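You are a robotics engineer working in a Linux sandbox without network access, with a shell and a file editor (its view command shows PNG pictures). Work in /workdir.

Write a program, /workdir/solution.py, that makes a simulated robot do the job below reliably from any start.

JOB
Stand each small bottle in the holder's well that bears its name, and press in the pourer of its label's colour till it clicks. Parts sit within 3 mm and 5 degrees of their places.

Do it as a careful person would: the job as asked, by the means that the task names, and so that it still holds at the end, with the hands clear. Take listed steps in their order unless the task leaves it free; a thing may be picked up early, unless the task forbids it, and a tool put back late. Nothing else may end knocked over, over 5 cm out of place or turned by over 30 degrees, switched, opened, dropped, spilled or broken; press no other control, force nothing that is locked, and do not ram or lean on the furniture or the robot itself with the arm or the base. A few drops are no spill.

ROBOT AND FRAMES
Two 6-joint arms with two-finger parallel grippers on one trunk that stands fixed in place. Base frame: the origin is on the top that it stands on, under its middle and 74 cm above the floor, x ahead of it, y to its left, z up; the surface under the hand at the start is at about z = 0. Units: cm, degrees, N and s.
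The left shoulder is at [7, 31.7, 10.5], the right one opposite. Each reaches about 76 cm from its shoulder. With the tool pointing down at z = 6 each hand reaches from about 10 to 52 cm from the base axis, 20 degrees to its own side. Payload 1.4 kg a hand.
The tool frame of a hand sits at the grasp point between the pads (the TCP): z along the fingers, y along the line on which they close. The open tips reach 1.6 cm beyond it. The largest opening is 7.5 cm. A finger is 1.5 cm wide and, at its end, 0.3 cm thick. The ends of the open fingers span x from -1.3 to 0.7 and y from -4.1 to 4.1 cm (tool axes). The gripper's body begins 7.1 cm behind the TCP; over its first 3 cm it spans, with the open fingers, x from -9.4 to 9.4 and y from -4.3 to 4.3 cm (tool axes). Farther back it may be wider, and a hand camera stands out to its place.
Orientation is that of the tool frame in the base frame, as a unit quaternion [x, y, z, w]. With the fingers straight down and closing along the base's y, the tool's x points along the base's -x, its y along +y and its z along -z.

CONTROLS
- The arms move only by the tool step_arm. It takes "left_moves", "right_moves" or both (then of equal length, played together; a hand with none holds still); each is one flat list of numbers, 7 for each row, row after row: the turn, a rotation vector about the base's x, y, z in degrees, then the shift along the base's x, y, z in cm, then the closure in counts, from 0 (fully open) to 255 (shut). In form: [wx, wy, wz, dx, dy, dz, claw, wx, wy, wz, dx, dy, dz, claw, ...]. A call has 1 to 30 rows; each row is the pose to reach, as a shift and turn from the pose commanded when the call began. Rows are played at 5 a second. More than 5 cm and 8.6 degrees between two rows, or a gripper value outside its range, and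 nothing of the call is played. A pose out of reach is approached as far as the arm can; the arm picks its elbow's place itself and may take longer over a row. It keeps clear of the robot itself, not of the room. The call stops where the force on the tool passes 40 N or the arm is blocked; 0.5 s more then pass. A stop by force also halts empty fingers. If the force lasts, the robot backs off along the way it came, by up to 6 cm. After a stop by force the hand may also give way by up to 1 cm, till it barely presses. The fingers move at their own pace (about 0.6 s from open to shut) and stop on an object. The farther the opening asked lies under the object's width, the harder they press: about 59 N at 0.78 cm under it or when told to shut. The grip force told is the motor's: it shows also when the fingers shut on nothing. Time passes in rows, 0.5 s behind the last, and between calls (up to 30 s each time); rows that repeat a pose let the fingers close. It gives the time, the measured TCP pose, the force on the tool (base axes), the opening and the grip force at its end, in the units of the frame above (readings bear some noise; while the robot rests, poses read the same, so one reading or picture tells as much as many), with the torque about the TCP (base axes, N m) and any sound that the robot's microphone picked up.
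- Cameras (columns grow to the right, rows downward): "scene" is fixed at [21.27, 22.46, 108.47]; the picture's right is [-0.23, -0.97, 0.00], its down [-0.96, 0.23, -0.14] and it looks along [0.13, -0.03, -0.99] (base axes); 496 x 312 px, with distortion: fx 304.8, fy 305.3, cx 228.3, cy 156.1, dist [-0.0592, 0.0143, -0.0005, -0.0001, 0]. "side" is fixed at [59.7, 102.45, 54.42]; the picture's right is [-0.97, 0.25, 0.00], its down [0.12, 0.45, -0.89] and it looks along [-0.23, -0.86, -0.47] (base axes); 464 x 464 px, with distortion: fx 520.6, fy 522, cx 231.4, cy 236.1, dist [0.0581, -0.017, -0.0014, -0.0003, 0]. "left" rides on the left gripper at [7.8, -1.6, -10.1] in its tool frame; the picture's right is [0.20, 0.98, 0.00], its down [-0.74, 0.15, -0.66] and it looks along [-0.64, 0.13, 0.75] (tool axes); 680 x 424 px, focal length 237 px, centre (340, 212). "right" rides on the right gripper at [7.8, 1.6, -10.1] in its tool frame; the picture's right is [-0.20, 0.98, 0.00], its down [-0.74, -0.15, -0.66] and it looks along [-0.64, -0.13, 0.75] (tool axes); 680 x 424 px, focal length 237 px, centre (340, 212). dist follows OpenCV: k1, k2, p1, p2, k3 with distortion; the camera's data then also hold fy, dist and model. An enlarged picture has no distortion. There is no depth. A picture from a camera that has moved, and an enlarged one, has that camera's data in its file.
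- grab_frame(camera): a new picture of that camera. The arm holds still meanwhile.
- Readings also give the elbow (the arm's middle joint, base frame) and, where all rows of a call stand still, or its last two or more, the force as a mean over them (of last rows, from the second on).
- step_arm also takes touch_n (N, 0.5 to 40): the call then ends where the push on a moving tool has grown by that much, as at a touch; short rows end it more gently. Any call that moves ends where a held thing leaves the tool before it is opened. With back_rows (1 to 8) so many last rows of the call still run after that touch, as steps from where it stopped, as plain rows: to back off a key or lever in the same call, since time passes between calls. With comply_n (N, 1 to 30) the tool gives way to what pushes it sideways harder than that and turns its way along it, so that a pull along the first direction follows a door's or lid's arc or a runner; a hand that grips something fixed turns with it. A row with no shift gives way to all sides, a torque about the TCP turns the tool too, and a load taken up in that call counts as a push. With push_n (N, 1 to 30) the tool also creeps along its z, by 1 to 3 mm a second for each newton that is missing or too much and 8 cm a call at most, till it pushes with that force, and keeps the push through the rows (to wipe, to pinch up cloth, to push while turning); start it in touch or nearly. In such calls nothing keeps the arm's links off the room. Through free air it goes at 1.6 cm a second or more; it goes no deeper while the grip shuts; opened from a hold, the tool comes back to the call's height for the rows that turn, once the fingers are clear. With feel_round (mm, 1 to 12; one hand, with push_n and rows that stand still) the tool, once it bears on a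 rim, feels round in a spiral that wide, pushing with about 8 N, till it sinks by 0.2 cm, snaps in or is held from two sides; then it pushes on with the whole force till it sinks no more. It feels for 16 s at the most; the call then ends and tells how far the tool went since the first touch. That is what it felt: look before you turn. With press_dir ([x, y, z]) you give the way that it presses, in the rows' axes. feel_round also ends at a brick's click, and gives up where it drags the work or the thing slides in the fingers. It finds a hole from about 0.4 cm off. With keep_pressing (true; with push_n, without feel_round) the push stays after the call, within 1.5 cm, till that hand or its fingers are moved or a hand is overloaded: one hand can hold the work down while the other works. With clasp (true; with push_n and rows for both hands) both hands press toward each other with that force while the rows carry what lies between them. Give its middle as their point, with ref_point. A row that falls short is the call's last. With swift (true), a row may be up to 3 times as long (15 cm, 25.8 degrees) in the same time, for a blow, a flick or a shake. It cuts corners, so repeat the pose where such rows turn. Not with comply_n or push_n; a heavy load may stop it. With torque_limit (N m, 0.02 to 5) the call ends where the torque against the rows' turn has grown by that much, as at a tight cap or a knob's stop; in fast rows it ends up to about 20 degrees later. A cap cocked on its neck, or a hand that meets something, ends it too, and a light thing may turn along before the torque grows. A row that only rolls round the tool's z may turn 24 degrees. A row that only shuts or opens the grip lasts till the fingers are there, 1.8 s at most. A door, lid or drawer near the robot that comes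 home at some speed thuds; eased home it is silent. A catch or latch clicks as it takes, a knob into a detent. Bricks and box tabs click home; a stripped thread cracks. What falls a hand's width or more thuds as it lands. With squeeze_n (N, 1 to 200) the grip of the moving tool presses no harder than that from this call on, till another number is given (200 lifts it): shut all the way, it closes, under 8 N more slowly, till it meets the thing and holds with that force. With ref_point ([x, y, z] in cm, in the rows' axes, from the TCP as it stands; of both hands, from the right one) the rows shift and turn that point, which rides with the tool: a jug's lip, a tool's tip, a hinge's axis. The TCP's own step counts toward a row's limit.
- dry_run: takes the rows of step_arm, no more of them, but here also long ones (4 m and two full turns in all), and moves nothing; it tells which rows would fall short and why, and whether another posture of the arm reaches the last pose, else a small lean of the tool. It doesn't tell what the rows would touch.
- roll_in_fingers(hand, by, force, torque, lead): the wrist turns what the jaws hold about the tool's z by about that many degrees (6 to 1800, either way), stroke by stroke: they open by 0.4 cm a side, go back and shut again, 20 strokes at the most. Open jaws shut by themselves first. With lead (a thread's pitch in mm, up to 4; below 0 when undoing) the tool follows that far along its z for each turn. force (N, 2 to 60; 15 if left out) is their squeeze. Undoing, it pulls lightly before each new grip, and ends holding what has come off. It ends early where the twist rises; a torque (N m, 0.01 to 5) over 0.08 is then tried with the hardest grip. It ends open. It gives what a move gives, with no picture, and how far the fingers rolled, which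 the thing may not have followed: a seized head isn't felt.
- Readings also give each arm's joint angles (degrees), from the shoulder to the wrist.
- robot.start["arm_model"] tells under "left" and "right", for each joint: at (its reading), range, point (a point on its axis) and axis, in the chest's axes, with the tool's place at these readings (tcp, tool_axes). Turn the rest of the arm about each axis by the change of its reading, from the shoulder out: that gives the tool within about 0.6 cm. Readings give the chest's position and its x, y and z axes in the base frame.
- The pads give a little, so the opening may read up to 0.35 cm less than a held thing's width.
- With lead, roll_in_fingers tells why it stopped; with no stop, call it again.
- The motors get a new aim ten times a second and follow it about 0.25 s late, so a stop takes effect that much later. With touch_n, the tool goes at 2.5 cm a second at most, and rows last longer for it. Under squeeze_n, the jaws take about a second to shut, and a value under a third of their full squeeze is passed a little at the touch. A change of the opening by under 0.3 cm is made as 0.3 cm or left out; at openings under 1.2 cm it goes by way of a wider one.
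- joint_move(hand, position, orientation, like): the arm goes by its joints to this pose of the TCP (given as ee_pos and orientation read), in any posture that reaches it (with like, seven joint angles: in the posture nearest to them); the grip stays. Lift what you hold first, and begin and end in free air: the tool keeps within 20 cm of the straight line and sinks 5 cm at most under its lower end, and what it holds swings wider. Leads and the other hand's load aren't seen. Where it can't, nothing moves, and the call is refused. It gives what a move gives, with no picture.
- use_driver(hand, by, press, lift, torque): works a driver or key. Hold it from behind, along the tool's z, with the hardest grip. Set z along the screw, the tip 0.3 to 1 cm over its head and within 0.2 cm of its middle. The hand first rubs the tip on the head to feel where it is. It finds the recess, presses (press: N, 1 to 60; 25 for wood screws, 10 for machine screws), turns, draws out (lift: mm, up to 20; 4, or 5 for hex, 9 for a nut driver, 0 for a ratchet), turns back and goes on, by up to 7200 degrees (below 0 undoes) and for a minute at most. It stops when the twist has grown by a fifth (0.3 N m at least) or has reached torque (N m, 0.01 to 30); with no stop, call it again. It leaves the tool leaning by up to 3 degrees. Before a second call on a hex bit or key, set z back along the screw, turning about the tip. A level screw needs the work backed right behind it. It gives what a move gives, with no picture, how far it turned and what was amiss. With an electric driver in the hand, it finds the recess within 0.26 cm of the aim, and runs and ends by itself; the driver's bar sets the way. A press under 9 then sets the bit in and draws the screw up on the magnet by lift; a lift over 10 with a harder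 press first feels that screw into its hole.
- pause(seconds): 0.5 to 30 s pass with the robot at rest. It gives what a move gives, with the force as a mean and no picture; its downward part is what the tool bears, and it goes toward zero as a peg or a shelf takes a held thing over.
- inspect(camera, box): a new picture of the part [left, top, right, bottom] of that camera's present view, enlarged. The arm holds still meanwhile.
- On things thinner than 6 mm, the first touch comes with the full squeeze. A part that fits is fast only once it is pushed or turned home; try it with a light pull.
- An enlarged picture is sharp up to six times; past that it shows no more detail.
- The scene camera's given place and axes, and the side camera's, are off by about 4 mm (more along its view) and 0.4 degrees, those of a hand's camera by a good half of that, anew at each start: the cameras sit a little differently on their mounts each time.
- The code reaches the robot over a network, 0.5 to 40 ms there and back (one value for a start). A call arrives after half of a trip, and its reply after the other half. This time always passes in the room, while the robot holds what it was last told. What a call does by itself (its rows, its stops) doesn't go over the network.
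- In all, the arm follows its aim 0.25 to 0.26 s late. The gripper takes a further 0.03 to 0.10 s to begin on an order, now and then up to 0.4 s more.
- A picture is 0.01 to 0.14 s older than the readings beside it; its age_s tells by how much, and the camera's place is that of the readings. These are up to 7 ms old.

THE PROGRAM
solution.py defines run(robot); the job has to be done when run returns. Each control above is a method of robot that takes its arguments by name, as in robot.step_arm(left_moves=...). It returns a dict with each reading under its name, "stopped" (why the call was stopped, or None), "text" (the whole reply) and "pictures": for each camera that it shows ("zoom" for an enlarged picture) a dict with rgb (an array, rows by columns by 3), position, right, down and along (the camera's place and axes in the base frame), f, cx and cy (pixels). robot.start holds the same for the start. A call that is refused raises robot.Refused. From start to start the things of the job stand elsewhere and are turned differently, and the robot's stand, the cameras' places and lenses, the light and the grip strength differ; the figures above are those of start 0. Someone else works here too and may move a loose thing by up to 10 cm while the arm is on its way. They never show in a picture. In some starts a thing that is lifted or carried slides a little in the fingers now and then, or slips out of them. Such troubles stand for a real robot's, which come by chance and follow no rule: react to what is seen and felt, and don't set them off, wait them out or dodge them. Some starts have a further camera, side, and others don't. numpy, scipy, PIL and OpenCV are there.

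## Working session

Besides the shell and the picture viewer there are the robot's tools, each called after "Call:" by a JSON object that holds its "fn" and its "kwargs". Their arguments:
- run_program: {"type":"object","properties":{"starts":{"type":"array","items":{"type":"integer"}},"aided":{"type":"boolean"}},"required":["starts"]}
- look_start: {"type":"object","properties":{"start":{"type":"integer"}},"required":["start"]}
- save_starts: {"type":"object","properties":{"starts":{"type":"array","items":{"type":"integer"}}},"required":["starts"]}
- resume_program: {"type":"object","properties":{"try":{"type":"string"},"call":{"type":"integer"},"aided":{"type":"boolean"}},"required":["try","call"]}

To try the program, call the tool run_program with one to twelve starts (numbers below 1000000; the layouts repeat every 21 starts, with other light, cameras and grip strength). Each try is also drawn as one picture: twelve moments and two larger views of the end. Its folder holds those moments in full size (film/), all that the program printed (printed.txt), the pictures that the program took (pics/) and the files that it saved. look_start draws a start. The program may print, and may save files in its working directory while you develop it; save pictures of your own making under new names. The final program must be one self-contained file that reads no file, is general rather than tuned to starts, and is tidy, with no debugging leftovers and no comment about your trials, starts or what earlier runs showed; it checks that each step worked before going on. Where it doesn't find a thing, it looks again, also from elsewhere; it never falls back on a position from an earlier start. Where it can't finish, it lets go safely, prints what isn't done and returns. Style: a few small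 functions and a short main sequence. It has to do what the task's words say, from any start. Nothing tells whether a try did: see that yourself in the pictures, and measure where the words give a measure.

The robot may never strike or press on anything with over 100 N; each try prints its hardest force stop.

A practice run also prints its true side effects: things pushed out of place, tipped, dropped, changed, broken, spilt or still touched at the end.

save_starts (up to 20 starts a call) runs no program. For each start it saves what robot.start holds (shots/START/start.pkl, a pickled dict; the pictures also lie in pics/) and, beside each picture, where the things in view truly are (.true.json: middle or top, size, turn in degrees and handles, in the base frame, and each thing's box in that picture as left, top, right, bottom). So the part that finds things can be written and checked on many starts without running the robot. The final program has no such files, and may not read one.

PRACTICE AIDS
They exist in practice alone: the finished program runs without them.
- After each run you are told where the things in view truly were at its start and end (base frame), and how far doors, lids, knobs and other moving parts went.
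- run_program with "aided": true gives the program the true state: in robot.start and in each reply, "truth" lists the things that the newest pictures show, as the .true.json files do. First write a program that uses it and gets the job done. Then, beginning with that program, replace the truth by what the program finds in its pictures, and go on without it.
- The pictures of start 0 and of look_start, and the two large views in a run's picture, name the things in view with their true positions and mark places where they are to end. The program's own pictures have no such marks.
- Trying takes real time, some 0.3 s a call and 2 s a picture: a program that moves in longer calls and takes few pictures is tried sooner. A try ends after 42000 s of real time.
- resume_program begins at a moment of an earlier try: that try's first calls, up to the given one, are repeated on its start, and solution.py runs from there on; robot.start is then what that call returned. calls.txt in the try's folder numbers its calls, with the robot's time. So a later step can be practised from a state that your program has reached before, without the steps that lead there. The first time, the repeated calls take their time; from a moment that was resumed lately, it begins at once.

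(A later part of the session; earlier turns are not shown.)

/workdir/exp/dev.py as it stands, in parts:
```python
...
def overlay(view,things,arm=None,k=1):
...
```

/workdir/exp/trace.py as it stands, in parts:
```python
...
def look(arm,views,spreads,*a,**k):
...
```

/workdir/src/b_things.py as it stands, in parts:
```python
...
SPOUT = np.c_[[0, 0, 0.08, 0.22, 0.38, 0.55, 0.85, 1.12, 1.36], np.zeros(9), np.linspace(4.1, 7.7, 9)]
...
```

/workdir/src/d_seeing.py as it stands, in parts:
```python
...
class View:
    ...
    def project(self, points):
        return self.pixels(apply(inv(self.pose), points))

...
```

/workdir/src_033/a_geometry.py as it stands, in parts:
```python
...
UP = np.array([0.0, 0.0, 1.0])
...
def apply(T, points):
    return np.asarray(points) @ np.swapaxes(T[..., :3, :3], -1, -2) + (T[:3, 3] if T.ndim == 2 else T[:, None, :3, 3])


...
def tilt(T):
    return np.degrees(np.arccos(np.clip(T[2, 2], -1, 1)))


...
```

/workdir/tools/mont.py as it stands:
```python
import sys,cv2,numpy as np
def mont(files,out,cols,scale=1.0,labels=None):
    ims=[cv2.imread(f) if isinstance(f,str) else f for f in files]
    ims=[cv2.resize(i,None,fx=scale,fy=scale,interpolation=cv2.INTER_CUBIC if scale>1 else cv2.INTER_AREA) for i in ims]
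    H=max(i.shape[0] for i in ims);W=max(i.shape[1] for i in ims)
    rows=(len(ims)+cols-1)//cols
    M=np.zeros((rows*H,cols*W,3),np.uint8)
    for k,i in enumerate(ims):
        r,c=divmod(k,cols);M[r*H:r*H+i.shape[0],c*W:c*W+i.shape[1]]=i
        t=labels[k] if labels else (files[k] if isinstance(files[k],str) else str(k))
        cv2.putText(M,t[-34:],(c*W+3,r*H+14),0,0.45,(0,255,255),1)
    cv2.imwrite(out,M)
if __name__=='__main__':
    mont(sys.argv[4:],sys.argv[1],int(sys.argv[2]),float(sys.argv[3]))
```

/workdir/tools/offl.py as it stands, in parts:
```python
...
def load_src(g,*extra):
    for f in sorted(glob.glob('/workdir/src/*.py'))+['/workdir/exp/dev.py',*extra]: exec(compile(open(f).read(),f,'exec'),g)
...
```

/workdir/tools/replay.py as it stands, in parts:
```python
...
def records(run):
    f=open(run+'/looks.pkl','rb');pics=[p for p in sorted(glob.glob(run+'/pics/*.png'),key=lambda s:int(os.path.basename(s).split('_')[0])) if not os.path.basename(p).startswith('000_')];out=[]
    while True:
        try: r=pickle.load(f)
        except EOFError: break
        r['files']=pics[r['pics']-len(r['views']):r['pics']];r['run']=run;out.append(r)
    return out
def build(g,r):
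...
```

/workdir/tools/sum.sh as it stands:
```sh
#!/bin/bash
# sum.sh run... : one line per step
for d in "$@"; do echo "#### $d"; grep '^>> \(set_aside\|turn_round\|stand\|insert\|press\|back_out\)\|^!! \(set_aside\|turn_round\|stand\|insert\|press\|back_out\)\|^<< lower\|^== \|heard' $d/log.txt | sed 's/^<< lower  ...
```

Call:
{"fn": "run_program", "kwargs": {"starts": [66,77,56,80,81,82,84,85,86,87,89,90], "aided": true}}

```text
start 66: the program ran to its end; ended at 972 s after 735 calls; force stops 0; side effects: none; picture: runs/035_start66/film.png
truly, at the start (base frame, cm): spiced rum bottle middle [8.9, 11.7, 5.9], turned -47.0 degrees; peach syrup bottle middle [28.6, 13.6, 5.9], turned 59.0 degrees; basil syrup bottle middle [33.1, -31.5, 5.9], turned 52.0 degrees; cacao syrup bottle middle [41.0, -0.1, 5.9], turned -60.0 degrees; blue pourer middle [44.8, -12.8, 1.5], turned 3.0 degrees; orange pourer middle [14.6, -6.2, 1.5], turned 110.0 degrees; green pourer middle [47.3, -27.5, 1.5], turned -37.0 degrees; red pourer middle [16.0, -25.0, 1.5], turned 122.0 degrees; pourer block middle [21.7, -15.4, 1.4], turned -46.0 degrees; leaflet middle [56.7, 9.9, 13.3], turned -53.0 degrees
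truly, at the end (base frame, cm): spiced rum bottle middle [23.8, -0.6, 6.9], turned -108.0 degrees; peach syrup bottle middle [29.9, -6.6, 6.9], turned -3.0 degrees; basil syrup bottle middle [35.9, -12.6, 6.9], turned 40.0 degrees; cacao syrup bottle middle [41.8, -18.6, 6.9], turned -61.0 degrees; blue pourer middle [23.8, -0.6, 14.8], turned 97.0 degrees; orange pourer middle [29.9, -6.5, 14.8], turned 91.0 degrees; green pourer middle [35.9, -12.6, 14.8], turned 33.0 degrees; red pourer middle [41.9, -18.6, 14.8], turned 49.0 degrees; pourer block middle [21.7, -15.4, 1.4], turned -46.0 degrees
Setback: the green pourer is not where it was.

start 77: the program ran to its end; ended at 934 s after 622 calls; force stops 0; side effects: none; picture: runs/035_start77/film.png
truly, at the start (base frame, cm): spiced rum bottle middle [17.6, 4.6, 5.9], turned 28.0 degrees; peach syrup bottle middle [20.6, -8.7, 5.9], turned 40.0 degrees; basil syrup bottle middle [24.4, -38.6, 5.9], turned 151.0 degrees; cacao syrup bottle middle [60.3, -46.9, 5.9], turned -70.0 degrees; blue pourer middle [39.0, -1.7, 1.5], turned 41.0 degrees; orange pourer middle [36.6, -24.9, 1.5], turned -146.0 degrees; green pourer middle [60.7, -30.1, 1.5], turned 141.0 degrees; red pourer middle [48.2, -12.6, 1.5], turned 62.0 degrees; pourer block middle [31.1, -25.5, 1.4], turned -45.0 degrees; leaflet middle [53.4, 6.8, 13.3], turned -51.0 degrees
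truly, at the end (base frame, cm): spiced rum bottle middle [31.0, -7.6, 6.9], turned -3.0 degrees; peach syrup bottle middle [36.9, -13.6, 6.9], turned 5.0 degrees; basil syrup bottle middle [43.0, -19.7, 6.9], turned -172.0 degrees; cacao syrup bottle middle [49.0, -25.7, 6.9], turned -7.0 degrees; blue pourer middle [31.0, -7.5, 14.8], turned 119.0 degrees; orange pourer middle [36.9, -13.6, 14.8], turned 66.0 degrees; green pourer middle [43.0, -19.6, 14.8], turned 57.0 degrees; red pourer middle [49.1, -25.7, 14.8], turned 64.0 degrees; pourer block middle [31.1, -25.5, 1.4], turned -45.0 degrees

start 56: the program ran to its end; ended at 1034 s after 697 calls; force stops 0; side effects: none; picture: runs/035_start56/film.png
truly, at the start (base frame, cm): spiced rum bottle middle [17.6, 4.6, 5.9], turned 28.0 degrees; peach syrup bottle middle [20.6, -8.7, 5.9], turned 40.0 degrees; basil syrup bottle middle [24.4, -38.6, 5.9], turned 151.0 degrees; cacao syrup bottle middle [60.3, -46.9, 5.9], turned -70.0 degrees; blue pourer middle [39.0, -1.7, 1.5], turned 41.0 degrees; orange pourer middle [36.6, -24.9, 1.5], turned -146.0 degrees; green pourer middle [60.7, -30.1, 1.5], turned 141.0 degrees; red pourer middle [48.2, -12.6, 1.5], turned 62.0 degrees; pourer block middle [31.1, -25.5, 1.4], turned -45.0 degrees; leaflet middle [53.5, 6.8, 13.3], turned -52.0 degrees
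truly, at the end (base frame, cm): spiced rum bottle middle [30.9, -7.6, 6.9], turned -5.0 degrees; peach syrup bottle middle [36.9, -13.6, 6.9], turned 7.0 degrees; basil syrup bottle middle [43.0, -19.6, 6.9], turned 178.0 degrees; cacao syrup bottle middle [49.0, -25.7, 6.9], turned -7.0 degrees; blue pourer middle [30.9, -7.6, 14.8], turned 120.0 degrees; orange pourer middle [36.9, -13.6, 14.8], turned 86.0 degrees; green pourer middle [43.0, -19.6, 14.8], turned 25.0 degrees; red pourer middle [49.0, -25.7, 14.8], turned -5.0 degrees; pourer block middle [31.2, -25.4, 1.4], turned -44.0 degrees
Setback: the red pourer is not where it was.

start 80: the program ran to its end; ended at 890 s after 611 calls; force stops 0; side effects: none; picture: runs/035_start80/film.png
truly, at the start (base frame, cm): spiced rum bottle middle [20.0, -1.3, 5.9], turned 82.0 degrees; peach syrup bottle middle [18.3, -35.2, 5.9], turned 109.0 degrees; basil syrup bottle middle [49.2, -16.6, 5.9], turned 60.0 degrees; cacao syrup bottle middle [57.2, -40.7, 5.9], turned 60.0 degrees; blue pourer middle [38.6, -47.7, 1.5], turned -151.0 degrees; orange pourer middle [39.6, -22.5, 5.0], turned -79.0 degrees; green pourer middle [34.7, -6.8, 1.5], turned 153.0 degrees; red pourer middle [33.1, -17.2, 5.0], turned 163.0 degrees; leaflet middle [63.2, -2.8, 13.3], turned -49.0 degrees; pourer block middle [27.6, -29.0, 1.4], turned -45.0 degrees
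truly, at the end (base frame, cm): spiced rum bottle middle [27.4, -11.2, 6.9], turned 52.0 degrees; peach syrup bottle middle [33.4, -17.1, 6.9], turned 159.0 degrees; basil syrup bottle middle [39.4, -23.2, 6.9], turned 15.0 degrees; cacao syrup bottle middle [45.4, -29.2, 6.9], turned 61.0 degrees; blue pourer middle [27.4, -11.1, 14.8], turned 86.0 degrees; orange pourer middle [33.5, -17.1, 14.8], turned 52.0 degrees; green pourer middle [39.4, -23.2, 14.8], turned 18.0 degrees; red pourer middle [45.5, -29.2, 14.8], turned 26.0 degrees; pourer block middle [27.6, -29.0, 1.4], turned -45.0 degrees

start 81: the program ran to its end; ended at 854 s after 602 calls; force stops 0; side effects: none; picture: runs/035_start81/film.png
truly, at the start (base frame, cm): spiced rum bottle middle [72.9, 29.0, 5.9], turned -26.0 degrees; peach syrup bottle middle [45.9, 37.1, 5.9], turned -69.0 degrees; basil syrup bottle middle [24.4, -4.6, 5.9], turned -151.0 degrees; cacao syrup bottle middle [16.0, 2.0, 5.9], turned -17.0 degrees; blue pourer middle [48.1, 8.3, 1.5], turned -170.0 degrees; orange pourer middle [28.5, 37.0, 1.5], turned 160.0 degrees; green pourer middle [28.1, 15.6, 1.5], turned 109.0 degrees; red pourer middle [38.4, 0.7, 1.5], turned -177.0 degrees; pourer block middle [31.1, 25.5, 1.4], turned -135.0 degrees; leaflet middle [60.2, -2.4, 13.3], turned -134.0 degrees
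truly, at the end (base frame, cm): spiced rum bottle middle [49.0, 25.6, 6.9], turned -45.0 degrees; peach syrup bottle middle [42.9, 19.7, 6.9], turned -49.0 degrees; basil syrup bottle middle [36.9, 13.5, 6.9], turned -44.0 degrees; cacao syrup bottle middle [31.0, 7.6, 6.9], turned 77.0 degrees; blue pourer middle [49.0, 25.7, 14.8], turned 22.0 degrees; orange pourer middle [42.9, 19.7, 14.8], turned 72.0 degrees; green pourer middle [37.0, 13.5, 14.8], turned -35.0 degrees; red pourer middle [31.0, 7.5, 14.8], turned -19.0 degrees; pourer block middle [31.1, 25.5, 1.4], turned -135.0 degrees

start 82: the program ran to its end; ended at 847 s after 656 calls; force stops 0; side effects: none; picture: runs/035_start82/film.png
truly, at the start (base frame, cm): spiced rum bottle middle [28.0, 12.0, 5.9], turned 135.0 degrees; peach syrup bottle middle [35.3, 3.8, 5.9], turned 42.0 degrees; basil syrup bottle middle [40.1, -4.6, 5.9], turned -82.0 degrees; cacao syrup bottle middle [70.0, -15.4, 5.9], turned 144.0 degrees; blue pourer middle [52.2, -54.4, 1.5], turned 24.0 degrees; orange pourer middle [39.4, -49.8, 1.5], turned -112.0 degrees; green pourer middle [21.7, 3.7, 1.5], turned 112.0 degrees; red pourer middle [16.8, -17.5, 1.5], turned -68.0 degrees; pourer block middle [31.1, -25.5, 1.4], turned -45.0 degrees; leaflet middle [53.4, 11.6, 13.3], turned -37.0 degrees
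truly, at the end (base frame, cm): spiced rum bottle middle [31.0, -7.7, 6.9], turned 118.0 degrees; peach syrup bottle middle [36.9, -13.7, 6.9], turned 1.0 degrees; basil syrup bottle middle [43.0, -19.7, 6.9], turned -130.0 degrees; cacao syrup bottle middle [48.9, -25.6, 6.9], turned 167.0 degrees; blue pourer middle [31.0, -7.7, 14.8], turned 31.0 degrees; orange pourer middle [36.9, -13.6, 14.8], turned 64.0 degrees; green pourer middle [43.1, -19.6, 14.8], turned 17.0 degrees; red pourer middle [49.0, -25.6, 14.8], turned 1.0 degrees; pourer block middle [31.1, -25.5, 1.4], turned -45.0 degrees

start 84: the program ran to its end; ended at 964 s after 671 calls; force stops 0; side effects: none; picture: runs/035_start84/film.png
truly, at the start (base frame, cm): spiced rum bottle middle [64.8, 38.5, 5.9], turned -44.0 degrees; peach syrup bottle middle [23.2, 47.2, 5.9], turned 101.0 degrees; basil syrup bottle middle [15.1, -2.6, 5.9], turned 103.0 degrees; cacao syrup bottle middle [36.1, 12.8, 5.9], turned -69.0 degrees; blue pourer middle [47.0, 20.4, 1.5], turned 143.0 degrees; orange pourer middle [57.6, 44.7, 1.5], turned 96.0 degrees; green pourer middle [53.9, 42.4, 1.4], turned -153.0 degrees; red pourer middle [44.9, 26.0, 1.5], turned -15.0 degrees; pourer block middle [24.0, 32.5, 1.4], turned -135.0 degrees; leaflet middle [56.0, 5.7, 13.3], turned -138.0 degrees
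truly, at the end (base frame, cm): spiced rum bottle middle [41.9, 32.8, 6.9], turned -48.0 degrees; peach syrup bottle middle [35.8, 26.7, 6.9], turned 60.0 degrees; basil syrup bottle middle [29.9, 20.8, 6.9], turned -158.0 degrees; cacao syrup bottle middle [23.8, 14.7, 6.9], turned -25.0 degrees; blue pourer middle [41.9, 32.8, 14.8], turned 152.0 degrees; orange pourer middle [35.9, 26.7, 14.8], turned 43.0 degrees; green pourer middle [29.9, 20.7, 14.8], turned -27.0 degrees; red pourer middle [23.8, 14.7, 14.8], turned -25.0 degrees; pourer block middle [24.0, 32.5, 1.4], turned -135.0 degrees; leaflet middle [56.0, 5.7, 13.3], turned -138.0 degrees
Setback: the fingers missed the blue pourer.

start 85: the program ran to its end; ended at 1131 s after 822 calls; force stops 0; side effects: none; picture: runs/035_start85/film.png
truly, at the start (base frame, cm): spiced rum bottle middle [26.5, 12.8, 5.9], turned 95.0 degrees; peach syrup bottle middle [12.1, 6.2, 5.9], turned -68.0 degrees; basil syrup bottle middle [51.5, -9.6, 5.9], turned 152.0 degrees; cacao syrup bottle middle [43.7, -48.4, 5.9], turned 134.0 degrees; blue pourer middle [42.3, -20.3, 5.0], turned 15.0 degrees; orange pourer middle [33.9, 0.8, 1.5], turned 157.0 degrees; green pourer middle [54.5, -47.6, 1.5], turned -156.0 degrees; red pourer middle [34.0, -45.0, 1.5], turned 95.0 degrees; pourer block middle [31.1, -25.5, 1.4], turned -45.0 degrees; leaflet middle [64.2, 0.0, 13.3], turned -43.0 degrees
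truly, at the end (base frame, cm): spiced rum bottle middle [30.9, -7.6, 6.9], turned 74.0 degrees; peach syrup bottle middle [37.0, -13.7, 6.9], turned -159.0 degrees; basil syrup bottle middle [42.9, -19.6, 6.9], turned 140.0 degrees; cacao syrup bottle middle [48.9, -25.6, 6.9], turned 151.0 degrees; blue pourer middle [30.9, -7.6, 14.8], turned 31.0 degrees; orange pourer middle [37.0, -13.6, 14.8], turned 33.0 degrees; green pourer middle [43.0, -19.6, 14.8], turned 7.0 degrees; red pourer middle [49.0, -25.6, 14.8], turned 50.0 degrees; pourer block middle [31.1, -25.5, 1.4], turned -45.0 degrees
Setback: the fingers missed the blue pourer.
Setback: the fingers missed the blue pourer.
Setback: the fingers missed the blue pourer.

start 86: the program ran to its end; ended at 774 s after 629 calls; force stops 0; side effects: none; picture: runs/035_start86/film.png
truly, at the start (base frame, cm): spiced rum bottle middle [66.3, 28.5, 5.9], turned 54.0 degrees; peach syrup bottle middle [63.2, 41.3, 5.9], turned -58.0 degrees; basil syrup bottle middle [42.4, 5.1, 5.9], turned 121.0 degrees; cacao syrup bottle middle [26.9, 36.2, 5.9], turned 122.0 degrees; blue pourer middle [20.2, 21.8, 1.5], turned 86.0 degrees; orange pourer middle [38.4, 41.3, 1.5], turned -124.0 degrees; green pourer middle [23.7, 12.4, 1.5], turned 103.0 degrees; red pourer middle [29.7, -4.7, 1.5], turned -144.0 degrees; pourer block middle [31.1, 25.5, 1.4], turned -135.0 degrees; leaflet middle [63.2, 0.0, 13.3], turned -138.0 degrees
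truly, at the end (base frame, cm): spiced rum bottle middle [49.0, 25.6, 6.9], turned 54.0 degrees; peach syrup bottle middle [43.0, 19.6, 6.9], turned -55.0 degrees; basil syrup bottle middle [36.9, 13.7, 6.9], turned 172.0 degrees; cacao syrup bottle middle [30.9, 7.7, 6.9], turned 9.0 degrees; blue pourer middle [49.0, 25.6, 14.8], turned 115.0 degrees; orange pourer middle [43.0, 19.7, 14.8], turned 71.0 degrees; green pourer middle [37.0, 13.6, 14.8], turned -31.0 degrees; red pourer middle [30.9, 7.6, 14.8], turned -15.0 degrees; pourer block middle [31.1, 25.5, 1.4], turned -135.0 degrees

start 87: the program ran to its end; ended at 866 s after 607 calls; force stops 0; side effects: none; picture: runs/035_start87/film.png
truly, at the start (base frame, cm): spiced rum bottle middle [8.9, 11.7, 5.9], turned -47.0 degrees; peach syrup bottle middle [28.6, 13.6, 5.9], turned 59.0 degrees; basil syrup bottle middle [33.1, -31.5, 5.9], turned 52.0 degrees; cacao syrup bottle middle [41.0, -0.1, 5.9], turned -60.0 degrees; blue pourer middle [44.8, -12.8, 1.5], turned 3.0 degrees; orange pourer middle [14.6, -6.2, 1.5], turned 110.0 degrees; green pourer middle [47.3, -27.5, 1.5], turned -37.0 degrees; red pourer middle [16.0, -25.0, 1.5], turned 122.0 degrees; pourer block middle [21.7, -15.4, 1.4], turned -46.0 degrees; leaflet middle [56.7, 9.9, 13.3], turned -53.0 degrees
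truly, at the end (base frame, cm): spiced rum bottle middle [23.9, -0.6, 6.9], turned -95.0 degrees; peach syrup bottle middle [29.8, -6.5, 6.9], turned -3.0 degrees; basil syrup bottle middle [35.9, -12.6, 6.9], turned 41.0 degrees; cacao syrup bottle middle [41.9, -18.6, 6.9], turned -50.0 degrees; blue pourer middle [24.0, -0.5, 14.8], turned 26.0 degrees; orange pourer middle [29.8, -6.4, 14.8], turned 81.0 degrees; green pourer middle [36.0, -12.5, 14.8], turned 35.0 degrees; red pourer middle [41.9, -18.5, 14.8], turned 49.0 degrees; pourer block middle [21.7, -15.4, 1.4], turned -46.0 degrees

start 89: the program ran to its end; ended at 781 s after 580 calls; force stops 0; side effects: none; picture: runs/035_start89/film.png
truly, at the start (base frame, cm): spiced rum bottle middle [18.5, 5.9, 5.9], turned 84.0 degrees; peach syrup bottle middle [28.9, 9.9, 5.9], turned -102.0 degrees; basil syrup bottle middle [60.7, -45.5, 5.9], turned 44.0 degrees; cacao syrup bottle middle [52.5, -38.8, 5.9], turned -154.0 degrees; blue pourer middle [44.7, -9.8, 1.5], turned 174.0 degrees; orange pourer middle [54.1, -14.6, 1.5], turned -162.0 degrees; green pourer middle [32.7, -33.8, 1.5], turned -149.0 degrees; red pourer middle [37.7, 0.4, 1.5], turned -140.0 degrees; pourer block middle [31.1, -25.5, 1.4], turned -45.0 degrees; leaflet middle [64.4, -2.0, 13.3], turned -45.0 degrees
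truly, at the end (base frame, cm): spiced rum bottle middle [31.0, -7.6, 6.9], turned 63.0 degrees; peach syrup bottle middle [36.9, -13.6, 6.9], turned -175.0 degrees; basil syrup bottle middle [43.0, -19.7, 6.9], turned 99.0 degrees; cacao syrup bottle middle [49.0, -25.6, 6.9], turned -150.0 degrees; blue pourer middle [30.9, -7.5, 14.8], turned 158.0 degrees; orange pourer middle [36.9, -13.6, 14.8], turned 126.0 degrees; green pourer middle [43.1, -19.7, 14.8], turned -1.0 degrees; red pourer middle [49.1, -25.6, 14.8], turned -22.0 degrees; pourer block middle [31.1, -25.5, 1.4], turned -45.0 degrees

start 90: the program ran to its end; ended at 892 s after 695 calls; force stops 0; side effects: none; picture: runs/035_start90/film.png
truly, at the start (base frame, cm): spiced rum bottle middle [38.4, -3.9, 5.9], turned -27.0 degrees; peach syrup bottle middle [21.1, -31.4, 5.9], turned 154.0 degrees; basil syrup bottle middle [61.9, -34.4, 5.9], turned -52.0 degrees; cacao syrup bottle middle [56.6, -46.0, 5.9], turned -107.0 degrees; blue pourer middle [28.7, -44.0, 1.5], turned 28.0 degrees; orange pourer middle [43.3, -11.8, 1.5], turned 25.0 degrees; green pourer middle [14.7, -16.5, 1.5], turned 14.0 degrees; red pourer middle [29.5, -7.6, 3.1], turned -38.0 degrees; pourer block middle [31.1, -25.5, 1.4], turned -45.0 degrees; leaflet middle [55.4, 9.1, 13.3], turned -51.0 degrees
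truly, at the end (base frame, cm): spiced rum bottle middle [31.0, -7.6, 6.9], turned -27.0 degrees; peach syrup bottle middle [36.9, -13.7, 6.9], turned 173.0 degrees; basil syrup bottle middle [42.9, -19.7, 6.9], turned 5.0 degrees; cacao syrup bottle middle [48.9, -25.6, 6.9], turned -107.0 degrees; blue pourer middle [30.9, -7.6, 14.8], turned 139.0 degrees; orange pourer middle [36.9, -13.7, 14.8], turned 15.0 degrees; green pourer middle [42.8, -19.6, 14.8], turned 148.0 degrees; red pourer middle [48.9, -25.6, 14.8], turned 180.0 degrees; pourer block middle [31.1, -25.5, 1.4], turned -45.0 degrees
Setback: a move fell short.
```

```bash
cd /workdir; tools/sum.sh runs/035_* | sed 's/ | press [a-z]*P .snap./+/g'; grep -B12 -m2 '^!! take the fingers missed' runs/035_start85/log.txt | cut -c1-220
```

```text
#### runs/035_start56
 [survey 90s] | set_aside orangeP 0.90 | set_aside greenP 0.96 | set_aside redP 1.09 !!the redP is not where it was | back_out [survey 33s] | stand blueB 2.93 | stand orangeB 2.92 | stand greenB 2.92 | stand redB 2.93 | insert blueP 2.20+ | insert orangeP 2.31+ | insert greenP !!there is no way to reach the greenP | insert redP 2.30 | set_aside greenP 0.98 | set_aside greenP 0.98 | insert greenP 2.30++== end 851s 697 calls
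#### runs/035_start66
 [survey 90s] | set_aside blueP 1.08 | set_aside orangeP 0.86 | set_aside orangeP 0.19 | set_aside greenP !!the greenP is not where it was | back_out [survey 34s] | set_aside greenP 0.87 | stand blueB 2.94 | stand orangeB 3.08 | stand greenB 2.92 | stand redB 2.95 | insert blueP 2.30+ | insert orangeP 2.22 | set_aside redP 0.84+ | insert greenP 2.17+ | insert redP 2.32+== end 841s 735 calls
#### runs/035_start77
 [survey 71s] | set_aside orangeP 0.89 | set_aside greenP 1.08 | set_aside redP 1.08 | stand blueB 3.11 | stand orangeB 3.04 | stand greenB 2.86 | stand redB 3.07 | insert blueP 2.30+ | insert orangeP 0.67 2.29+ | insert greenP 2.17+ | insert redP 2.32+== end 767s 622 calls
#### runs/035_start80
 [survey 94s] | set_aside blueP 0.84 | set_aside orangeP 0.80 | set_aside greenP 0.84 | set_aside redP 0.64 | stand blueB 3.04 | stand orangeB 3.05 | stand greenB 2.97 | stand redB 3.04 | insert blueP 2.30+ | insert orangeP 2.23+ | insert greenP 2.19+ | insert redP 2.20+== end 767s 611 calls
#### runs/035_start81
 [survey 67s] | set_aside blueP 0.89 | set_aside greenP 0.93 | set_aside redP 0.83 | stand blueB 3.01 | stand orangeB 2.90 | stand greenB 2.90 | stand redB 2.90 | insert blueP 2.35+ | insert orangeP 2.25+ | insert greenP 2.12+ | insert redP 2.14+== end 726s 602 calls
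#### runs/035_start82
 [survey 81s] | set_aside blueP 1.21 | set_aside orangeP 0.97 | set_aside greenP 0.96 | set_aside redP 1.10 | stand blueB 2.95 | stand orangeB 3.05 | stand greenB 3.00 | stand redB 3.01 | insert blueP 2.25+ | insert orangeP 2.17+ | insert greenP 2.27+ | insert redP 2.25+== end 726s 656 calls
#### runs/035_start84
 [survey 87s] | set_aside blueP !!the fingers missed the blueP | back_out [survey 51s] | set_aside orangeP 0.82 | set_aside redP 0.93 | stand blueB 2.91 | stand orangeB 3.04 | stand greenB 2.96 | stand redB 2.93 | insert blueP 2.28+ | insert orangeP 2.15+ | insert greenP !!there is no way to reach the greenP | insert redP 2.30 | set_aside greenP 0.93 | insert greenP 0.73 2.13++== end 865s 671 calls
#### runs/035_start85
 [survey 94s] | set_aside blueP !!the fingers missed the blueP | back_out [survey 48s] | set_aside blueP !!the fingers missed the blueP | back_out [survey 30s] | set_aside blueP !!the fingers missed the blueP | back_out [survey 35s] | set_aside blueP 0.86 | set_aside orangeP 1.03 | set_aside greenP 0.93 | set_aside orangeP 0.86 | set_aside redP 0.89 | stand blueB 2.96 | stand orangeB 3.00 | stand greenB 2.90 | stand redB 2.89 | insert blueP 2.28+ | insert orangeP 2.28+ | insert greenP 2.33+ | insert redP 2.37+== end 954s 822 calls
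#### runs/035_start86
 [survey 87s] | set_aside greenP 1.04 | set_aside redP 0.92 | stand blueB 2.94 | stand orangeB 3.01 | stand greenB 2.96 | stand redB 3.10 | insert blueP 2.27+ | insert orangeP 2.34+ | insert greenP 2.30+ | insert redP 2.30+== end 675s 629 calls
#### runs/035_start87
 [survey 92s] | set_aside blueP 1.03 | set_aside orangeP 1.24 | set_aside greenP 0.94 | set_aside redP 0.81 | stand blueB 2.98 | stand orangeB 3.00 | stand greenB 2.88 | stand redB 2.90 | insert blueP 2.18+ | insert orangeP 2.24+ | insert greenP 2.23+ | insert redP 2.24+== end 752s 607 calls
#### runs/035_start89
 [survey 88s] | set_aside greenP 0.82 | set_aside redP 1.01 | stand blueB 3.16 | stand orangeB 3.03 | stand greenB 2.90 | stand redB 2.83 | insert blueP 2.26+ | insert orangeP 2.19+ | insert greenP 2.20+ | insert redP 2.36+== end 668s 580 calls
#### runs/035_start90
 [survey 84s] | set_aside orangeP !!there is no way to reach the orangeP | set_aside redP 0.78 | set_aside orangeP !!there is no way to reach the orangeP | stand blueB 2.71 | set_aside orangeP 0.80 | stand orangeB 2.94 | stand greenB 2.96 | stand redB 2.86 | insert blueP 2.20+ | insert orangeP 2.27+ | insert greenP !!a move fell short | back_out [survey 21s] | insert greenP 2.14+ | insert redP 2.32+== end 775s 695 calls
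 look d020 hand [ 0.04 -0.09  0.02  0.02 -0.05 -0.19] | h 11.6  | pb [0.7  0.13] [ 0.38  0.22 -0.34 -1.98  6.48 -0.  ]
 look d021 hand [-0.01  0.03 -0.01 -0.    0.02  0.06] | h 11.8  | pb [0.73 0.15] [ 0.26  0.07 -0.14 -0.32  0.7   0.  ]
46 t=78.0 n5 held [ 37.5  -23.59  10.17] aim-q [ 0.38  0.5   1.02 -1.31  0.36 -0.75] F [-0.03 -0.42  0.84] op 2.96 
47 t=80.1 n8 held [ 38.91 -22.94   9.31] aim-q [-0.3   0.55  0.6  -0.67  0.57 -0.72] F [-0.1  0.2  1.3] op 2.96 
 look d022 hand [-0.02  0.2   0.05 -0.01 -0.01  0.3 ] | h 11.2  | pb [0.66 0.14] [-0.25 -0.21 -0.12 -3.45  8.32 -0.  ]
50 t=84.0 n16 held [ 39.49 -22.7   10.39] aim-q [-0.22  0.84 -1.42  1.37  0.55  0.5 ] F [-1.9 -0.2 -0.4] op 2.96 
51 t=86.2 n8 held [ 40.16 -22.46  10.62] aim-q [-0.21  0.65 -0.69 -0.89  0.35 -0.67] F [-1.   0.  -0.9] op 2.96 
52 t=88.3 n8 held [ 39.85 -22.57  10.19] aim-q [-0.13  0.72 -0.7   1.05  0.23  0.61] F [-0.9  0.2 -1.1] op 2.96 
53 t=90.8 n10 held [ 41.32 -22.02   8.18] aim-q [-0.08  0.57 -0.64 -1.33  0.31  0.33] F [-2.   0.2 -0.7] op 2.96 
54 t=92.7 n7 held [ 41.59 -21.94   8.38] aim-q [-0.1   0.57 -0.63 -0.95  0.21  0.33] F [-1.9  0.4  0.8] op 2.96 
<< reach_for 31.3s (0.6, 5.5)
55 t=94.4 n5 held [ 41.6  -21.93   8.4 ] aim-q [-0.11  0.59 -0.63 -0.92  0.21  0.33] F [-0.97  0.01 -0.39] op 0.0 
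!! take the fingers missed the blue pourer
--
 look d031 hand [-0.05  0.2  -0.03  0.05 -0.05  0.26] | h 11.2  | pb [0.68 0.32] [-0.73  0.83  0.68  0.52 -2.66  0.14]
84 t=146.7 n5 held [ 44.   -16.69  10.18] aim-q [-0.16  1.14 -1.06  0.56 -0.79 -0.57] F [-1.72 -1.4  -0.8 ] op 2.79 
85 t=149.0 n9 held [ 44.98 -18.17   7.51] aim-q [-0.48 -1.44  0.72 -0.78  0.97  0.72] F [ 2.6  2.3 -0.4] op 2.79 
86 t=150.9 n7 held [ 44.81 -18.31   7.76] aim-q [-0.19 -1.03  0.33  0.95  0.37  0.32] F [2.7 1.1 0.3] op 2.79 
 look d032 hand [ 0.07  0.   -0.06 -0.05  0.05 -0.17] | h 10.5  | pb [0.71 0.41] [-0.26  0.2   0.37  0.41  0.37 -2.4 ]
89 t=153.5 n9 held [ 44.64 -18.49   7.94] aim-q [-0.15 -1.32  0.32  0.46 -0.68 -0.57] F [1.8 1.5 0.5] op 2.79 
90 t=155.4 n7 held [ 44.75 -18.44   8.09] aim-q [-0.21 -1.32  0.33 -0.87 -0.31 -0.4 ] F [ 1.8  1.3 -0.6] op 2.79 
91 t=157.7 n9 held [ 45.68 -19.12   5.69] aim-q [-0.31  0.95  0.29 -1.02 -0.31  0.35] F [-0.8 -0.5  0.4] op 2.79 
92 t=159.8 n8 held [ 45.86 -19.08   5.78] aim-q [-0.18 -1.49  0.3  -0.87 -0.3  -0.84] F [ 1.3  0.5 -0.8] op 2.79 
93 t=161.7 n7 held [ 45.86 -18.88   5.87] aim-q [-0.16 -1.5   0.28 -0.69  0.5   0.6 ] F [ 0.4  1.  -0.5] op 2.79 
<< reach_for 19.6s (0.6, 5.0)
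94 t=163.4 n5 held [ 45.86 -18.88   5.88] aim-q [-0.13 -1.48  0.29 -0.69  0.41  0.5 ] F [ 0.95  0.88 -0.22] op 0.0 
!! take the fingers missed the blue pourer
```

```bash
cd /workdir; grep 'look d\|^== survey\|^!! take\|<< reach_for' runs/035_start85/log.txt | grep 'pb\|survey\|take\|reach' | head -24 | sed 's/.*\(blue pourer \[[^|]*\).*/survey \1/' | cut -c1-200; python3 - <<'EOF'
from tools.offl import *
from tools.replay import *
from tools.mont import mont
load_src(globals());G=globals()
R=[r for r in records('runs/035_start85') if r['by']=='refine'][:12]
ims=[]
for r in R:
    a,vs,sp=build(G,r);look(a,vs,sp,*r['args'])
    t=[t for t in sp if t.colour=='blue' and t.kind=='pourer']
    im=overlay(vs[-1],t)
    if t:
        for u in vs[-1].project(apply(t[0].pose,SPOUT)): cv2.circle(im,tuple(np.rint(u).astype(int)),2,(255,0,255),-1)
    print(r['id'],[ (x['centre'],x['tilt'],x['yaw']) for x in r['truth'] if x['name']=='blue pourer'],t and (apply(t[0].pose,4*UP),round(tilt(t[0].pose))))
    ims.append(im)
mont(ims,'v/m.jpg',4,.7)
EOF
```

```text
survey blue pourer [ 42.6 -21.6   3.7] 0 
 look d020 hand [ 0.04 -0.09  0.02  0.02 -0.05 -0.19] | h 11.6  | pb [0.7  0.13] [ 0.38  0.22 -0.34 -1.98  6.48 -0.  ]
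 look d021 hand [-0.01  0.03 -0.01 -0.    0.02  0.06] | h 11.8  | pb [0.73 0.15] [ 0.26  0.07 -0.14 -0.32  0.7   0.  ]
 look d022 hand [-0.02  0.2   0.05 -0.01 -0.01  0.3 ] | h 11.2  | pb [0.66 0.14] [-0.25 -0.21 -0.12 -3.45  8.32 -0.  ]
<< reach_for 31.3s (0.6, 5.5)
!! take the fingers missed the blue pourer
survey blue pourer [ 43.2 -20.    2.7] 68 
 look d031 hand [-0.05  0.2  -0.03  0.05 -0.05  0.26] | h 11.2  | pb [0.68 0.32] [-0.73  0.83  0.68  0.52 -2.66  0.14]
 look d032 hand [ 0.07  0.   -0.06 -0.05  0.05 -0.17] | h 10.5  | pb [0.71 0.41] [-0.26  0.2   0.37  0.41  0.37 -2.4 ]
<< reach_for 19.6s (0.6, 5.0)
!! take the fingers missed the blue pourer
survey blue pourer [ 43.2 -20.    2.7] 68 
 look d041 hand [-0.01  0.2  -0.01  0.05 -0.2   0.14] | h 11.1  | pb [0.66 0.32] [-0.77  0.87  0.75  0.69 -2.38  0.86]
 look d042 hand [-0.   -0.01 -0.   -0.02  0.01 -0.01] | h 11.3  | pb [0.65 0.32] [-0.45  0.53  0.61  0.25 -1.83  4.36]
 look d043 hand [-0.    0.04  0.03 -0.15  0.13 -0.07] | h 10.8  | pb [0.71 0.41] [-0.61  0.5   0.9  -1.42  6.72 -6.05]
<< reach_for 21.9s (0.6, 4.75)
!! take the fingers missed the blue pourer
survey blue pourer [ 43.4 -20.5   2.7] 68 
 look d052 hand [-0.08  0.11  0.1  -0.14 -0.06  0.18] | h 12.5  | pb [0.6  0.03] [ 0.33  0.18 -0.27 -0.11 -0.76 -1.51]
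 look d053 hand [ 0.02  0.08 -0.04  0.01  0.01 -0.19] | h 10.6  | pb [0.62 0.05] [-0.19  0.05  0.05  0.94 -0.51 -2.97]
<< reach_for 28.0s (3, 0.5)
 look d054 hand [ 0.19  0.17  0.23 -0.02 -0.33  0.22] | h 1.6  | pb [0.86 0.59] [-0.01 -0.13  0.03 -0.05  2.14 -1.24]
 look d055 hand [ 0.2  -0.12 -0.31 -0.07 -0.35 -0.17] | h 1.8  | pb [0.86 1.  ] [-0.15 -0.09  0.01  0.09 -0.01  3.22]
<< reach_for 12.2s (3, 0.5)
20 [([42.3, -20.3, 5.0], 0, 15.0)] (array([ 43.44, -21.26,   4.59]), 6)
21 [([42.3, -20.3, 5.0], 0, 15.0)] (array([ 43.49, -21.25,   4.65]), 1)
22 [([42.3, -20.3, 5.0], 0, 15.0)] (array([ 42.8 , -21.5 ,   4.82]), 10)
31 [([44.0, -18.4, 3.1], 67, -69.0)] (array([ 43.53, -18.81,   4.05]), 66)
32 [([44.0, -18.4, 3.1], 67, -69.0)] (array([ 43.71, -19.14,   3.94]), 61)
41 [([44.0, -18.4, 3.1], 67, -69.0)] (array([ 43.49, -18.74,   4.09]), 66)
42 [([44.0, -18.4, 3.1], 67, -69.0)] (array([ 43.64, -18.95,   3.9 ]), 66)
43 [([44.0, -18.4, 3.1], 67, -69.0)] (array([ 43.67, -19.14,   3.96]), 69)
52 [([44.1, -19.0, 3.2], 64, -18.0)] (array([ 44.81, -20.16,   2.97]), 67)
53 [([44.1, -19.0, 3.2], 64, -18.0)] (array([ 44.28, -20.41,   3.34]), 62)
55 [([27.0, -34.9, 1.5], 90, 175.0)] (array([ 27.26, -36.22,   1.51]), 90)
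56 [([27.0, -34.9, 1.5], 90, 175.0)] []
```

View /workdir/v/m.jpg

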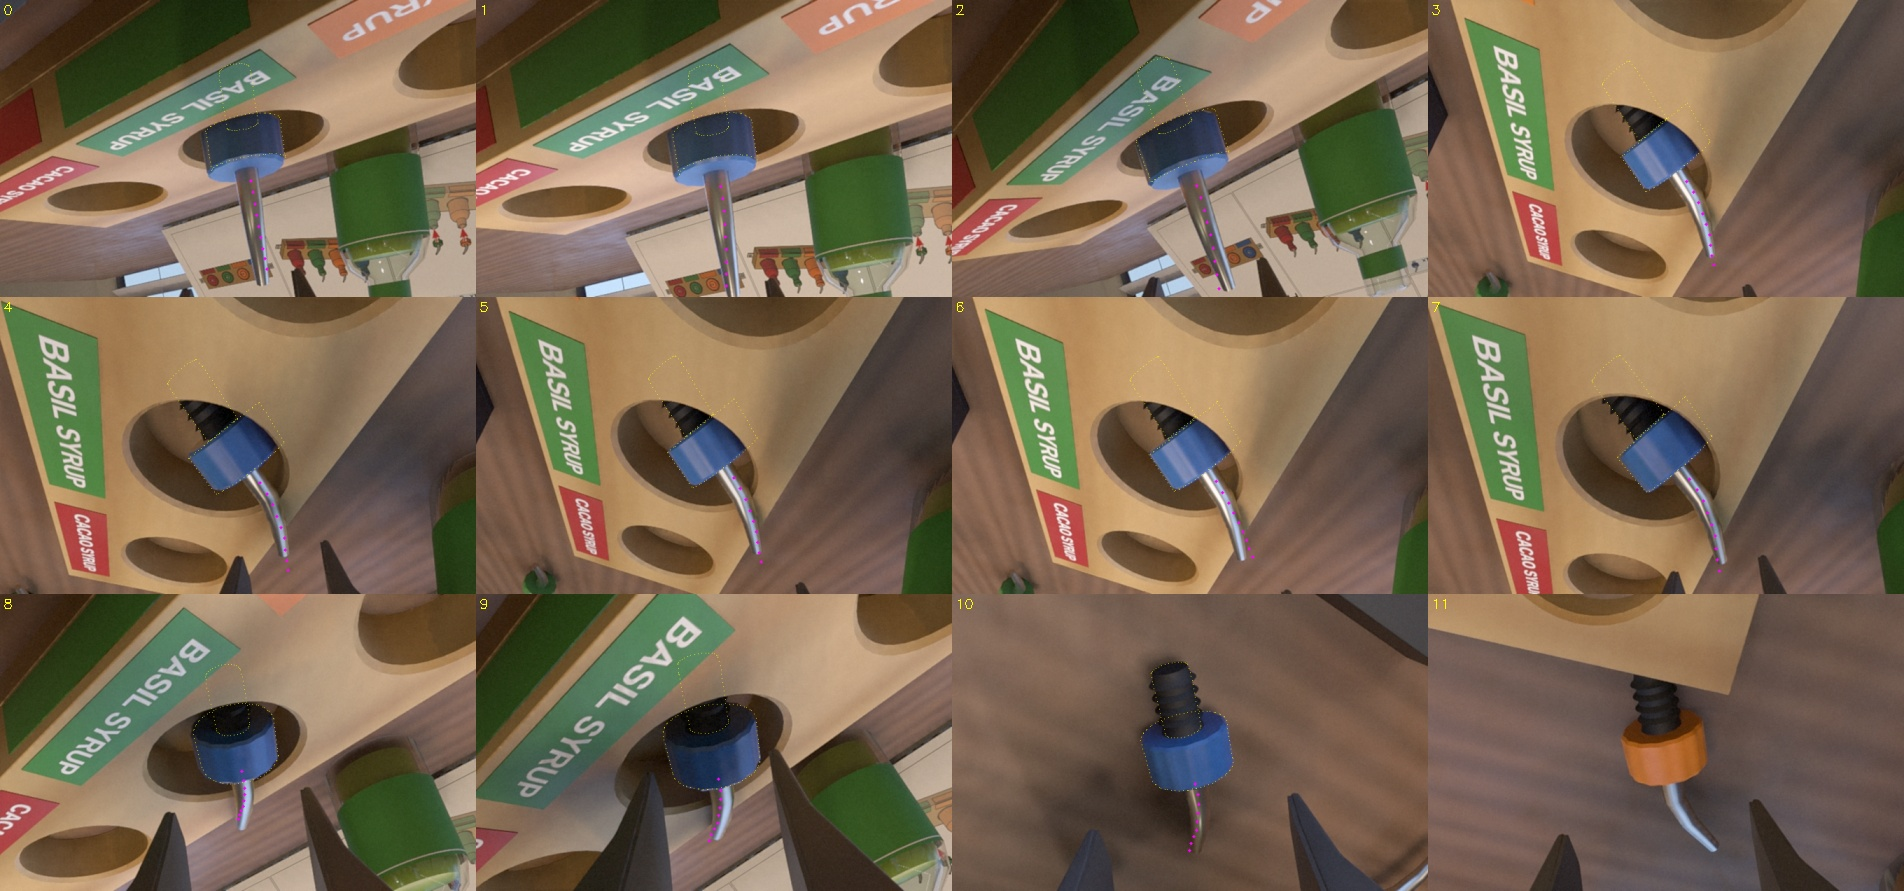

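```bash
cd /workdir; for r in 035_start84 033_start79; do grep -B14 -m1 '^!! take the fingers missed' runs/$r/log.txt | cut -c1-200; done; grep -B6 -A3 -m1 'fell short' runs/035_start90/log.txt | cut -c1-260; grep -B4 -m1 'not where' runs/035_start66/log.txt runs/035_start56/log.txt -h | cut -c1-200; grep -h '^== survey' runs/035_start84/log.txt runs/035_start66/log.txt runs/035_start56/log.txt | sed 's/.*| blue pourer/blue pourer/'
```

```text
>> reach_for blue pourer
40 t=70.1 n5 held [31.8  18.42 24.19] aim-q [ 0.27  0.06 -0.54 -0.69 -0.68 -0.74] F [-0.6   0.86 -0.94] op 3.71 
41 t=76.0 n26 held [43.72 14.46  7.95] aim-q [ 0.02  1.17 -1.31  0.96  1.03  1.09] F [-2.4  0.8 -1. ] op 3.71 
 look d020 hand [ 0.07 -0.27  0.21 -0.43 -0.36 -0.22] | h 5.1  | pb [0.83 0.74] [ 0.04  0.08  0.01 -0.22  0.19 -0.15] | pr [0.86 0.  ] 
44 t=79.0 n5 held [43.82 14.2   8.17] aim-q [-0.02  1.17 -1.29  0.98  1.05  0.99] F [-2.06  1.4  -0.84] op 3.71 
45 t=81.2 n8 held [44.58 16.18  4.67] aim-q [ 0.32  1.03  0.78 -0.68  0.97 -0.34] F [-0.3  0.  -0.5] op 3.71 
 look d021 hand [-0.14 -0.17  0.09  0.09 -0.44  0.02] | h 3.4  | pb [0.82 0.67] [-0.07 -0.04  0.01 -0.35  0.28 -0.87] | pr [0.95 0.04] 
48 t=83.4 n7 held [44.51 16.26  4.59] aim-q [ 0.19  1.12  0.66 -0.52  1.21 -0.4 ] F [-1.2 -0.5  1.5] op 3.71 
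49 t=85.5 n8 held [44.84 17.39  2.23] aim-q [ 0.45  1.07  0.2  -0.51 -0.95  0.87] F [-0.5 -1.4  4.1] op 3.67 
50 t=87.6 n8 held [45.1  17.63  2.35] aim-q [ 0.19 -0.86  0.25 -0.5   0.99  0.91] F [ 1.6 -0.5 -0.2] op 3.71 
51 t=89.7 n8 held [45.19 17.53  2.3 ] aim-q [ 0.2  -0.94  0.14 -0.14 -1.5   0.52] F [ 1.1 -1.4 -0.2] op 3.71 
52 t=91.9 n8 held [45.11 17.43  2.29] aim-q [ 0.13 -0.94 -0.01  0.25 -1.21 -0.59] F [ 2.8 -1.7 -0.7] op 3.71 
<< reach_for 27.9s (1.5, 3.25)
53 t=93.6 n5 held [44.97 17.3   2.26] aim-q [ 0.17 -0.8  -0.23  0.31 -0.7  -0.39] F [ 2.54 -1.5   0.31] op 0.0 
!! take the fingers missed the blue pourer
>> take green pourer
>> reach_for green pourer
649 t=623.6 n5 held [ 31.15 -12.19  21.47] aim-q [-0.32 -1.08 -0.81  0.68  0.49  0.47] F [-0.16 -0.3  -1.4 ] op 5.17 
650 t=628.5 n21 held [ 27.17 -25.75   8.91] aim-q [-0.43  0.24  1.03 -0.05 -0.34  0.14] F [ 0.6 -0.4  0.3] op 5.17 
 look d077 hand [ 0.42  0.02  0.06  0.18 -0.4  -0.3 ] | h 6.8  | b [0.97]  | pg [0.91 0.  ] [-0.04  0.01  0.02 -1.51 -1.08  0.  ]
659 t=631.1 n5 held [ 27.48 -25.92   9.02] aim-q [-0.45  0.27  0.98 -0.05 -0.34  0.14] F [ 0.42 -1.02  0.76] op 5.17 
660 t=632.8 n6 held [ 28.91 -26.76   6.23] aim-q [-1.    0.43  0.84 -1.25  0.85  1.35] F [-0.2  1.3 -0.2] op 5.17 
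661 t=635.0 n8 held [ 29.15 -27.25   6.23] aim-q [-0.19  0.24  0.64 -0.81 -0.92  0.45] F [-0.2  0.5  1. ] op 5.17 
662 t=637.1 n8 held [ 29.19 -26.94   6.36] aim-q [-0.2  -0.62  0.47 -0.48  0.83 -0.65] F [0.1 0.  0.9] op 5.17 
 look d078 hand [ 0.07  0.12 -0.01 -0.33  0.08 -0.08] | h 6.0  | b [0.92]  | pg [0.71 0.  ] [ 0.14 -0.02 -0.06 -0.05  0.29 -0.  ]
665 t=640.2 n11 held [ 30.66 -27.88   4.41] aim-q [-0.2   0.97  0.23 -0.9   0.22 -0.45] F [-1.5 -0.6  2. ] op 5.17 
666 t=642.4 n8 held [ 30.84 -27.72   4.3 ] aim-q [-0.2   0.5   0.23 -0.74  0.8   0.59] F [-0.6 -0.3 -0.1] op 5.17 
<< reach_for 15.5s (3, 1.75)
667 t=644.1 n5 held [ 30.81 -27.61   4.2 ] aim-q [-0.32  0.28  0.24 -0.72  0.59  0.6 ] F [-0.99  0.52  1.1 ] op 4.93 
!! take the fingers missed the green pourer
>> insert green pourer
saved 495 insert
>> take green pourer
>> reach_for green pourer
498 t=632.8 n5 held [ 34.39 -14.67  21.67] aim-q [ 0.33 -1.09 -0.68  0.51 -0.84 -0.74] F [ 0.45 -0.06 -0.9 ] op 5.15 
500 t=638.0 n20 held [ 14.49 -18.6    7.77] aim-q [-0.08  0.08 -0.02  0.03  0.03  0.11] F [ 0.1 -0.7  0.4] op 5.15 
!! reach_for a move fell short
!! take a move fell short
!! insert a move fell short
>> back_out
>> reach_for green pourer
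146 t=213.3 n5 held [ 34.67 -41.55   9.88] aim-q [-0.3  -0.94 -1.17  0.7  -0.24  0.34] F [ 0.2   0.27 -1.14] op 5.03 
148 t=220.7 n31 held [ 46.25 -27.66   7.69] aim-q [ 0.29  1.23  0.44 -0.67 -0.7   0.4 ] F [-0.13 -0.06  1.1 ] op 5.03 
 look d036 hand [ 0.07  0.01  0.17  0.15 -0.08 -0.18] | h 8.3  | pg [0.   0.06] [ 0.33  0.84  0.    0.02 -0.01  0.83]
!! reach_for the green pourer is not where it was
--
131 t=232.1 n3 held [26.53  9.05  1.45] aim-q [ 0.19 -0.04 -0.2   0.1  -0.07  0.01] F [-0.21 -1.38 -0.36] op 2.88 
132 t=233.8 n5 held [28.69  7.82  2.14] aim-q [ 0.16 -0.03 -0.19  0.1  -0.04  0.  ] F [-0.23 -1.33 -0.3 ] op 5.09 
133 t=235.9 n8 held [27.32  7.5   7.96] aim-q [ 0.35 -1.47 -1.06  0.67 -0.58 -0.55] F [-0.3  0.5 -2. ] op 5.09 
 look d032 hand [-0.06 -0.02 -0.09 -0.03  0.1   0.07] | h 3.1  | pr [0.06 0.12] [0.51 0.36 0.   0.   0.   1.12]
!! let_go the red pourer is not where it was
blue pourer [46.4 19.3  1.5] 90 | orange pourer [56.5 44.4  1.5] 90 | green pourer [54.6 41.1  1.5] 90 | red pourer [45.2 27.   1.5] 90
blue pourer [49.5 20.5  1.5] 90 | orange pourer [56.5 44.4  1.5] 90 | green pourer [54.5 41.1  1.5] 90 | red pourer [47.4 26.5  1.5] 90
blue pourer [ 44.2 -11.1   1.5] 90 | orange pourer [13.  -6.4  1.5] 90 | green pourer [ 47.6 -25.9   1.5] 90 | red pourer [ 14.6 -25.3   1.5] 90
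blue pourer [ 44.6 -41.3   1.5] 90 | orange pourer [ 33.7 -38.4   1.5] 90 | green pourer [ 42.2 -32.7   1.5] 90 | red pourer [ 14.6 -25.3   1.5] 90
blue pourer [37.8  0.3  1.5] 90 | orange pourer [ 37.  -24.8   1.5] 90 | green pourer [ 59.5 -30.    1.5] 90 | red pourer [ 46.7 -11.    1.5] 90
blue pourer [37.8  0.3  1.4] 90 | orange pourer [ 41.2 -43.1   1.5] 90 | green pourer [ 35.2 -39.1   1.5] 90 | red pourer [30.2 10.3  1.5] 90
```

```bash
cd /workdir; python3 tools/mont.py v/m.jpg 3 0.9 runs/035_start84/d02{0,1}_look_0.jpg runs/033_start79/d07{7,8}_look_0.jpg runs/035_start66/d036_look_0.jpg runs/035_start56/d032_look_0.jpg; grep -A1 'insert green\|set_aside green\|== survey' runs/033_start79/log.txt | grep -v saved | cut -c1-420 | tail -8; python3 - <<'EOF'
from tools.replay import *
for run,ids,n in (('035_start84',(20,21),'blue pourer'),('033_start79',(77,78),'green pourer'),('035_start66',(36,),'green pourer')):
    for r in records('runs/'+run):
        if r['id'] in ids and r['by']!='tour': print(run,[(x['centre'],x['tilt'],x['yaw']) for x in r['truth'] if x['name']==n],[(t[1][:3,3].round(1),t[1][:3,2].round(2)) for t in r['things'] if t[0]=='pourer' and t[2]==n.split()[0]])
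EOF
```

```text
== survey 86s | None block [ 29.1 -26.9  -0. ] 0 | blue bottle [31.6  3.7  6. ] 0 | orange bottle [  8.7 -11.1   6. ] 0 | green bottle [ 50.6 -13.2   6. ] 0 | red bottle [ 47.2 -36.8   6. ] 0 | blue pourer [44.8 -5.6  1.5] 89 | orange pourer [16.8  8.4  1.5] 90 | green pourer [ 31.4 -28.1   3.7] 0 | red pourer [ 38.4 -17.    2.7] 68
>> set_aside blue pourer
--
>> insert green pourer
--
== survey 23s | None block [ 29.1 -26.9  -0. ] 0 | blue bottle [26.4 -5.2  7. ] 0 | orange bottle [ 32.5 -11.2   7. ] 0 | green bottle [ 38.4 -17.2   7. ] 0 | red bottle [ 44.4 -23.2   7. ] 0 | blue pourer [26.5 -5.1 13.6] 0 | orange pourer [ 32.5 -11.1  13.6] 0 | green pourer [ 31.4 -28.1   3.7] 0 | red pourer [ 27.7 -37.2   1.5] 90
>> insert green pourer
035_start84 [([47.0, 20.4, 1.5], 90, 143.0)] [(array([44.7, 17.1,  1.5]), array([0.63, 0.78, 0.  ]))]
035_start84 [([47.0, 20.4, 1.5], 90, 143.0)] [(array([44.7, 17.2,  1.5]), array([ 0.63,  0.77, -0.  ]))]
033_start79 [([32.4, -27.0, 4.8], 0, -147.0)] [(array([ 31.4, -28.1,   0.9]), array([-0.  , -0.01,  1.  ]))]
033_start79 [([32.4, -27.0, 4.8], 0, -147.0)] [(array([ 31.4, -28.1,   1. ]), array([-0.02,  0.02,  1.  ]))]
035_start66 [([41.7, -34.2, 1.5], 90, 139.0)] [(array([ 49.3, -23.7,   1.5]), array([-0.6 , -0.8 ,  0.01]))]
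```

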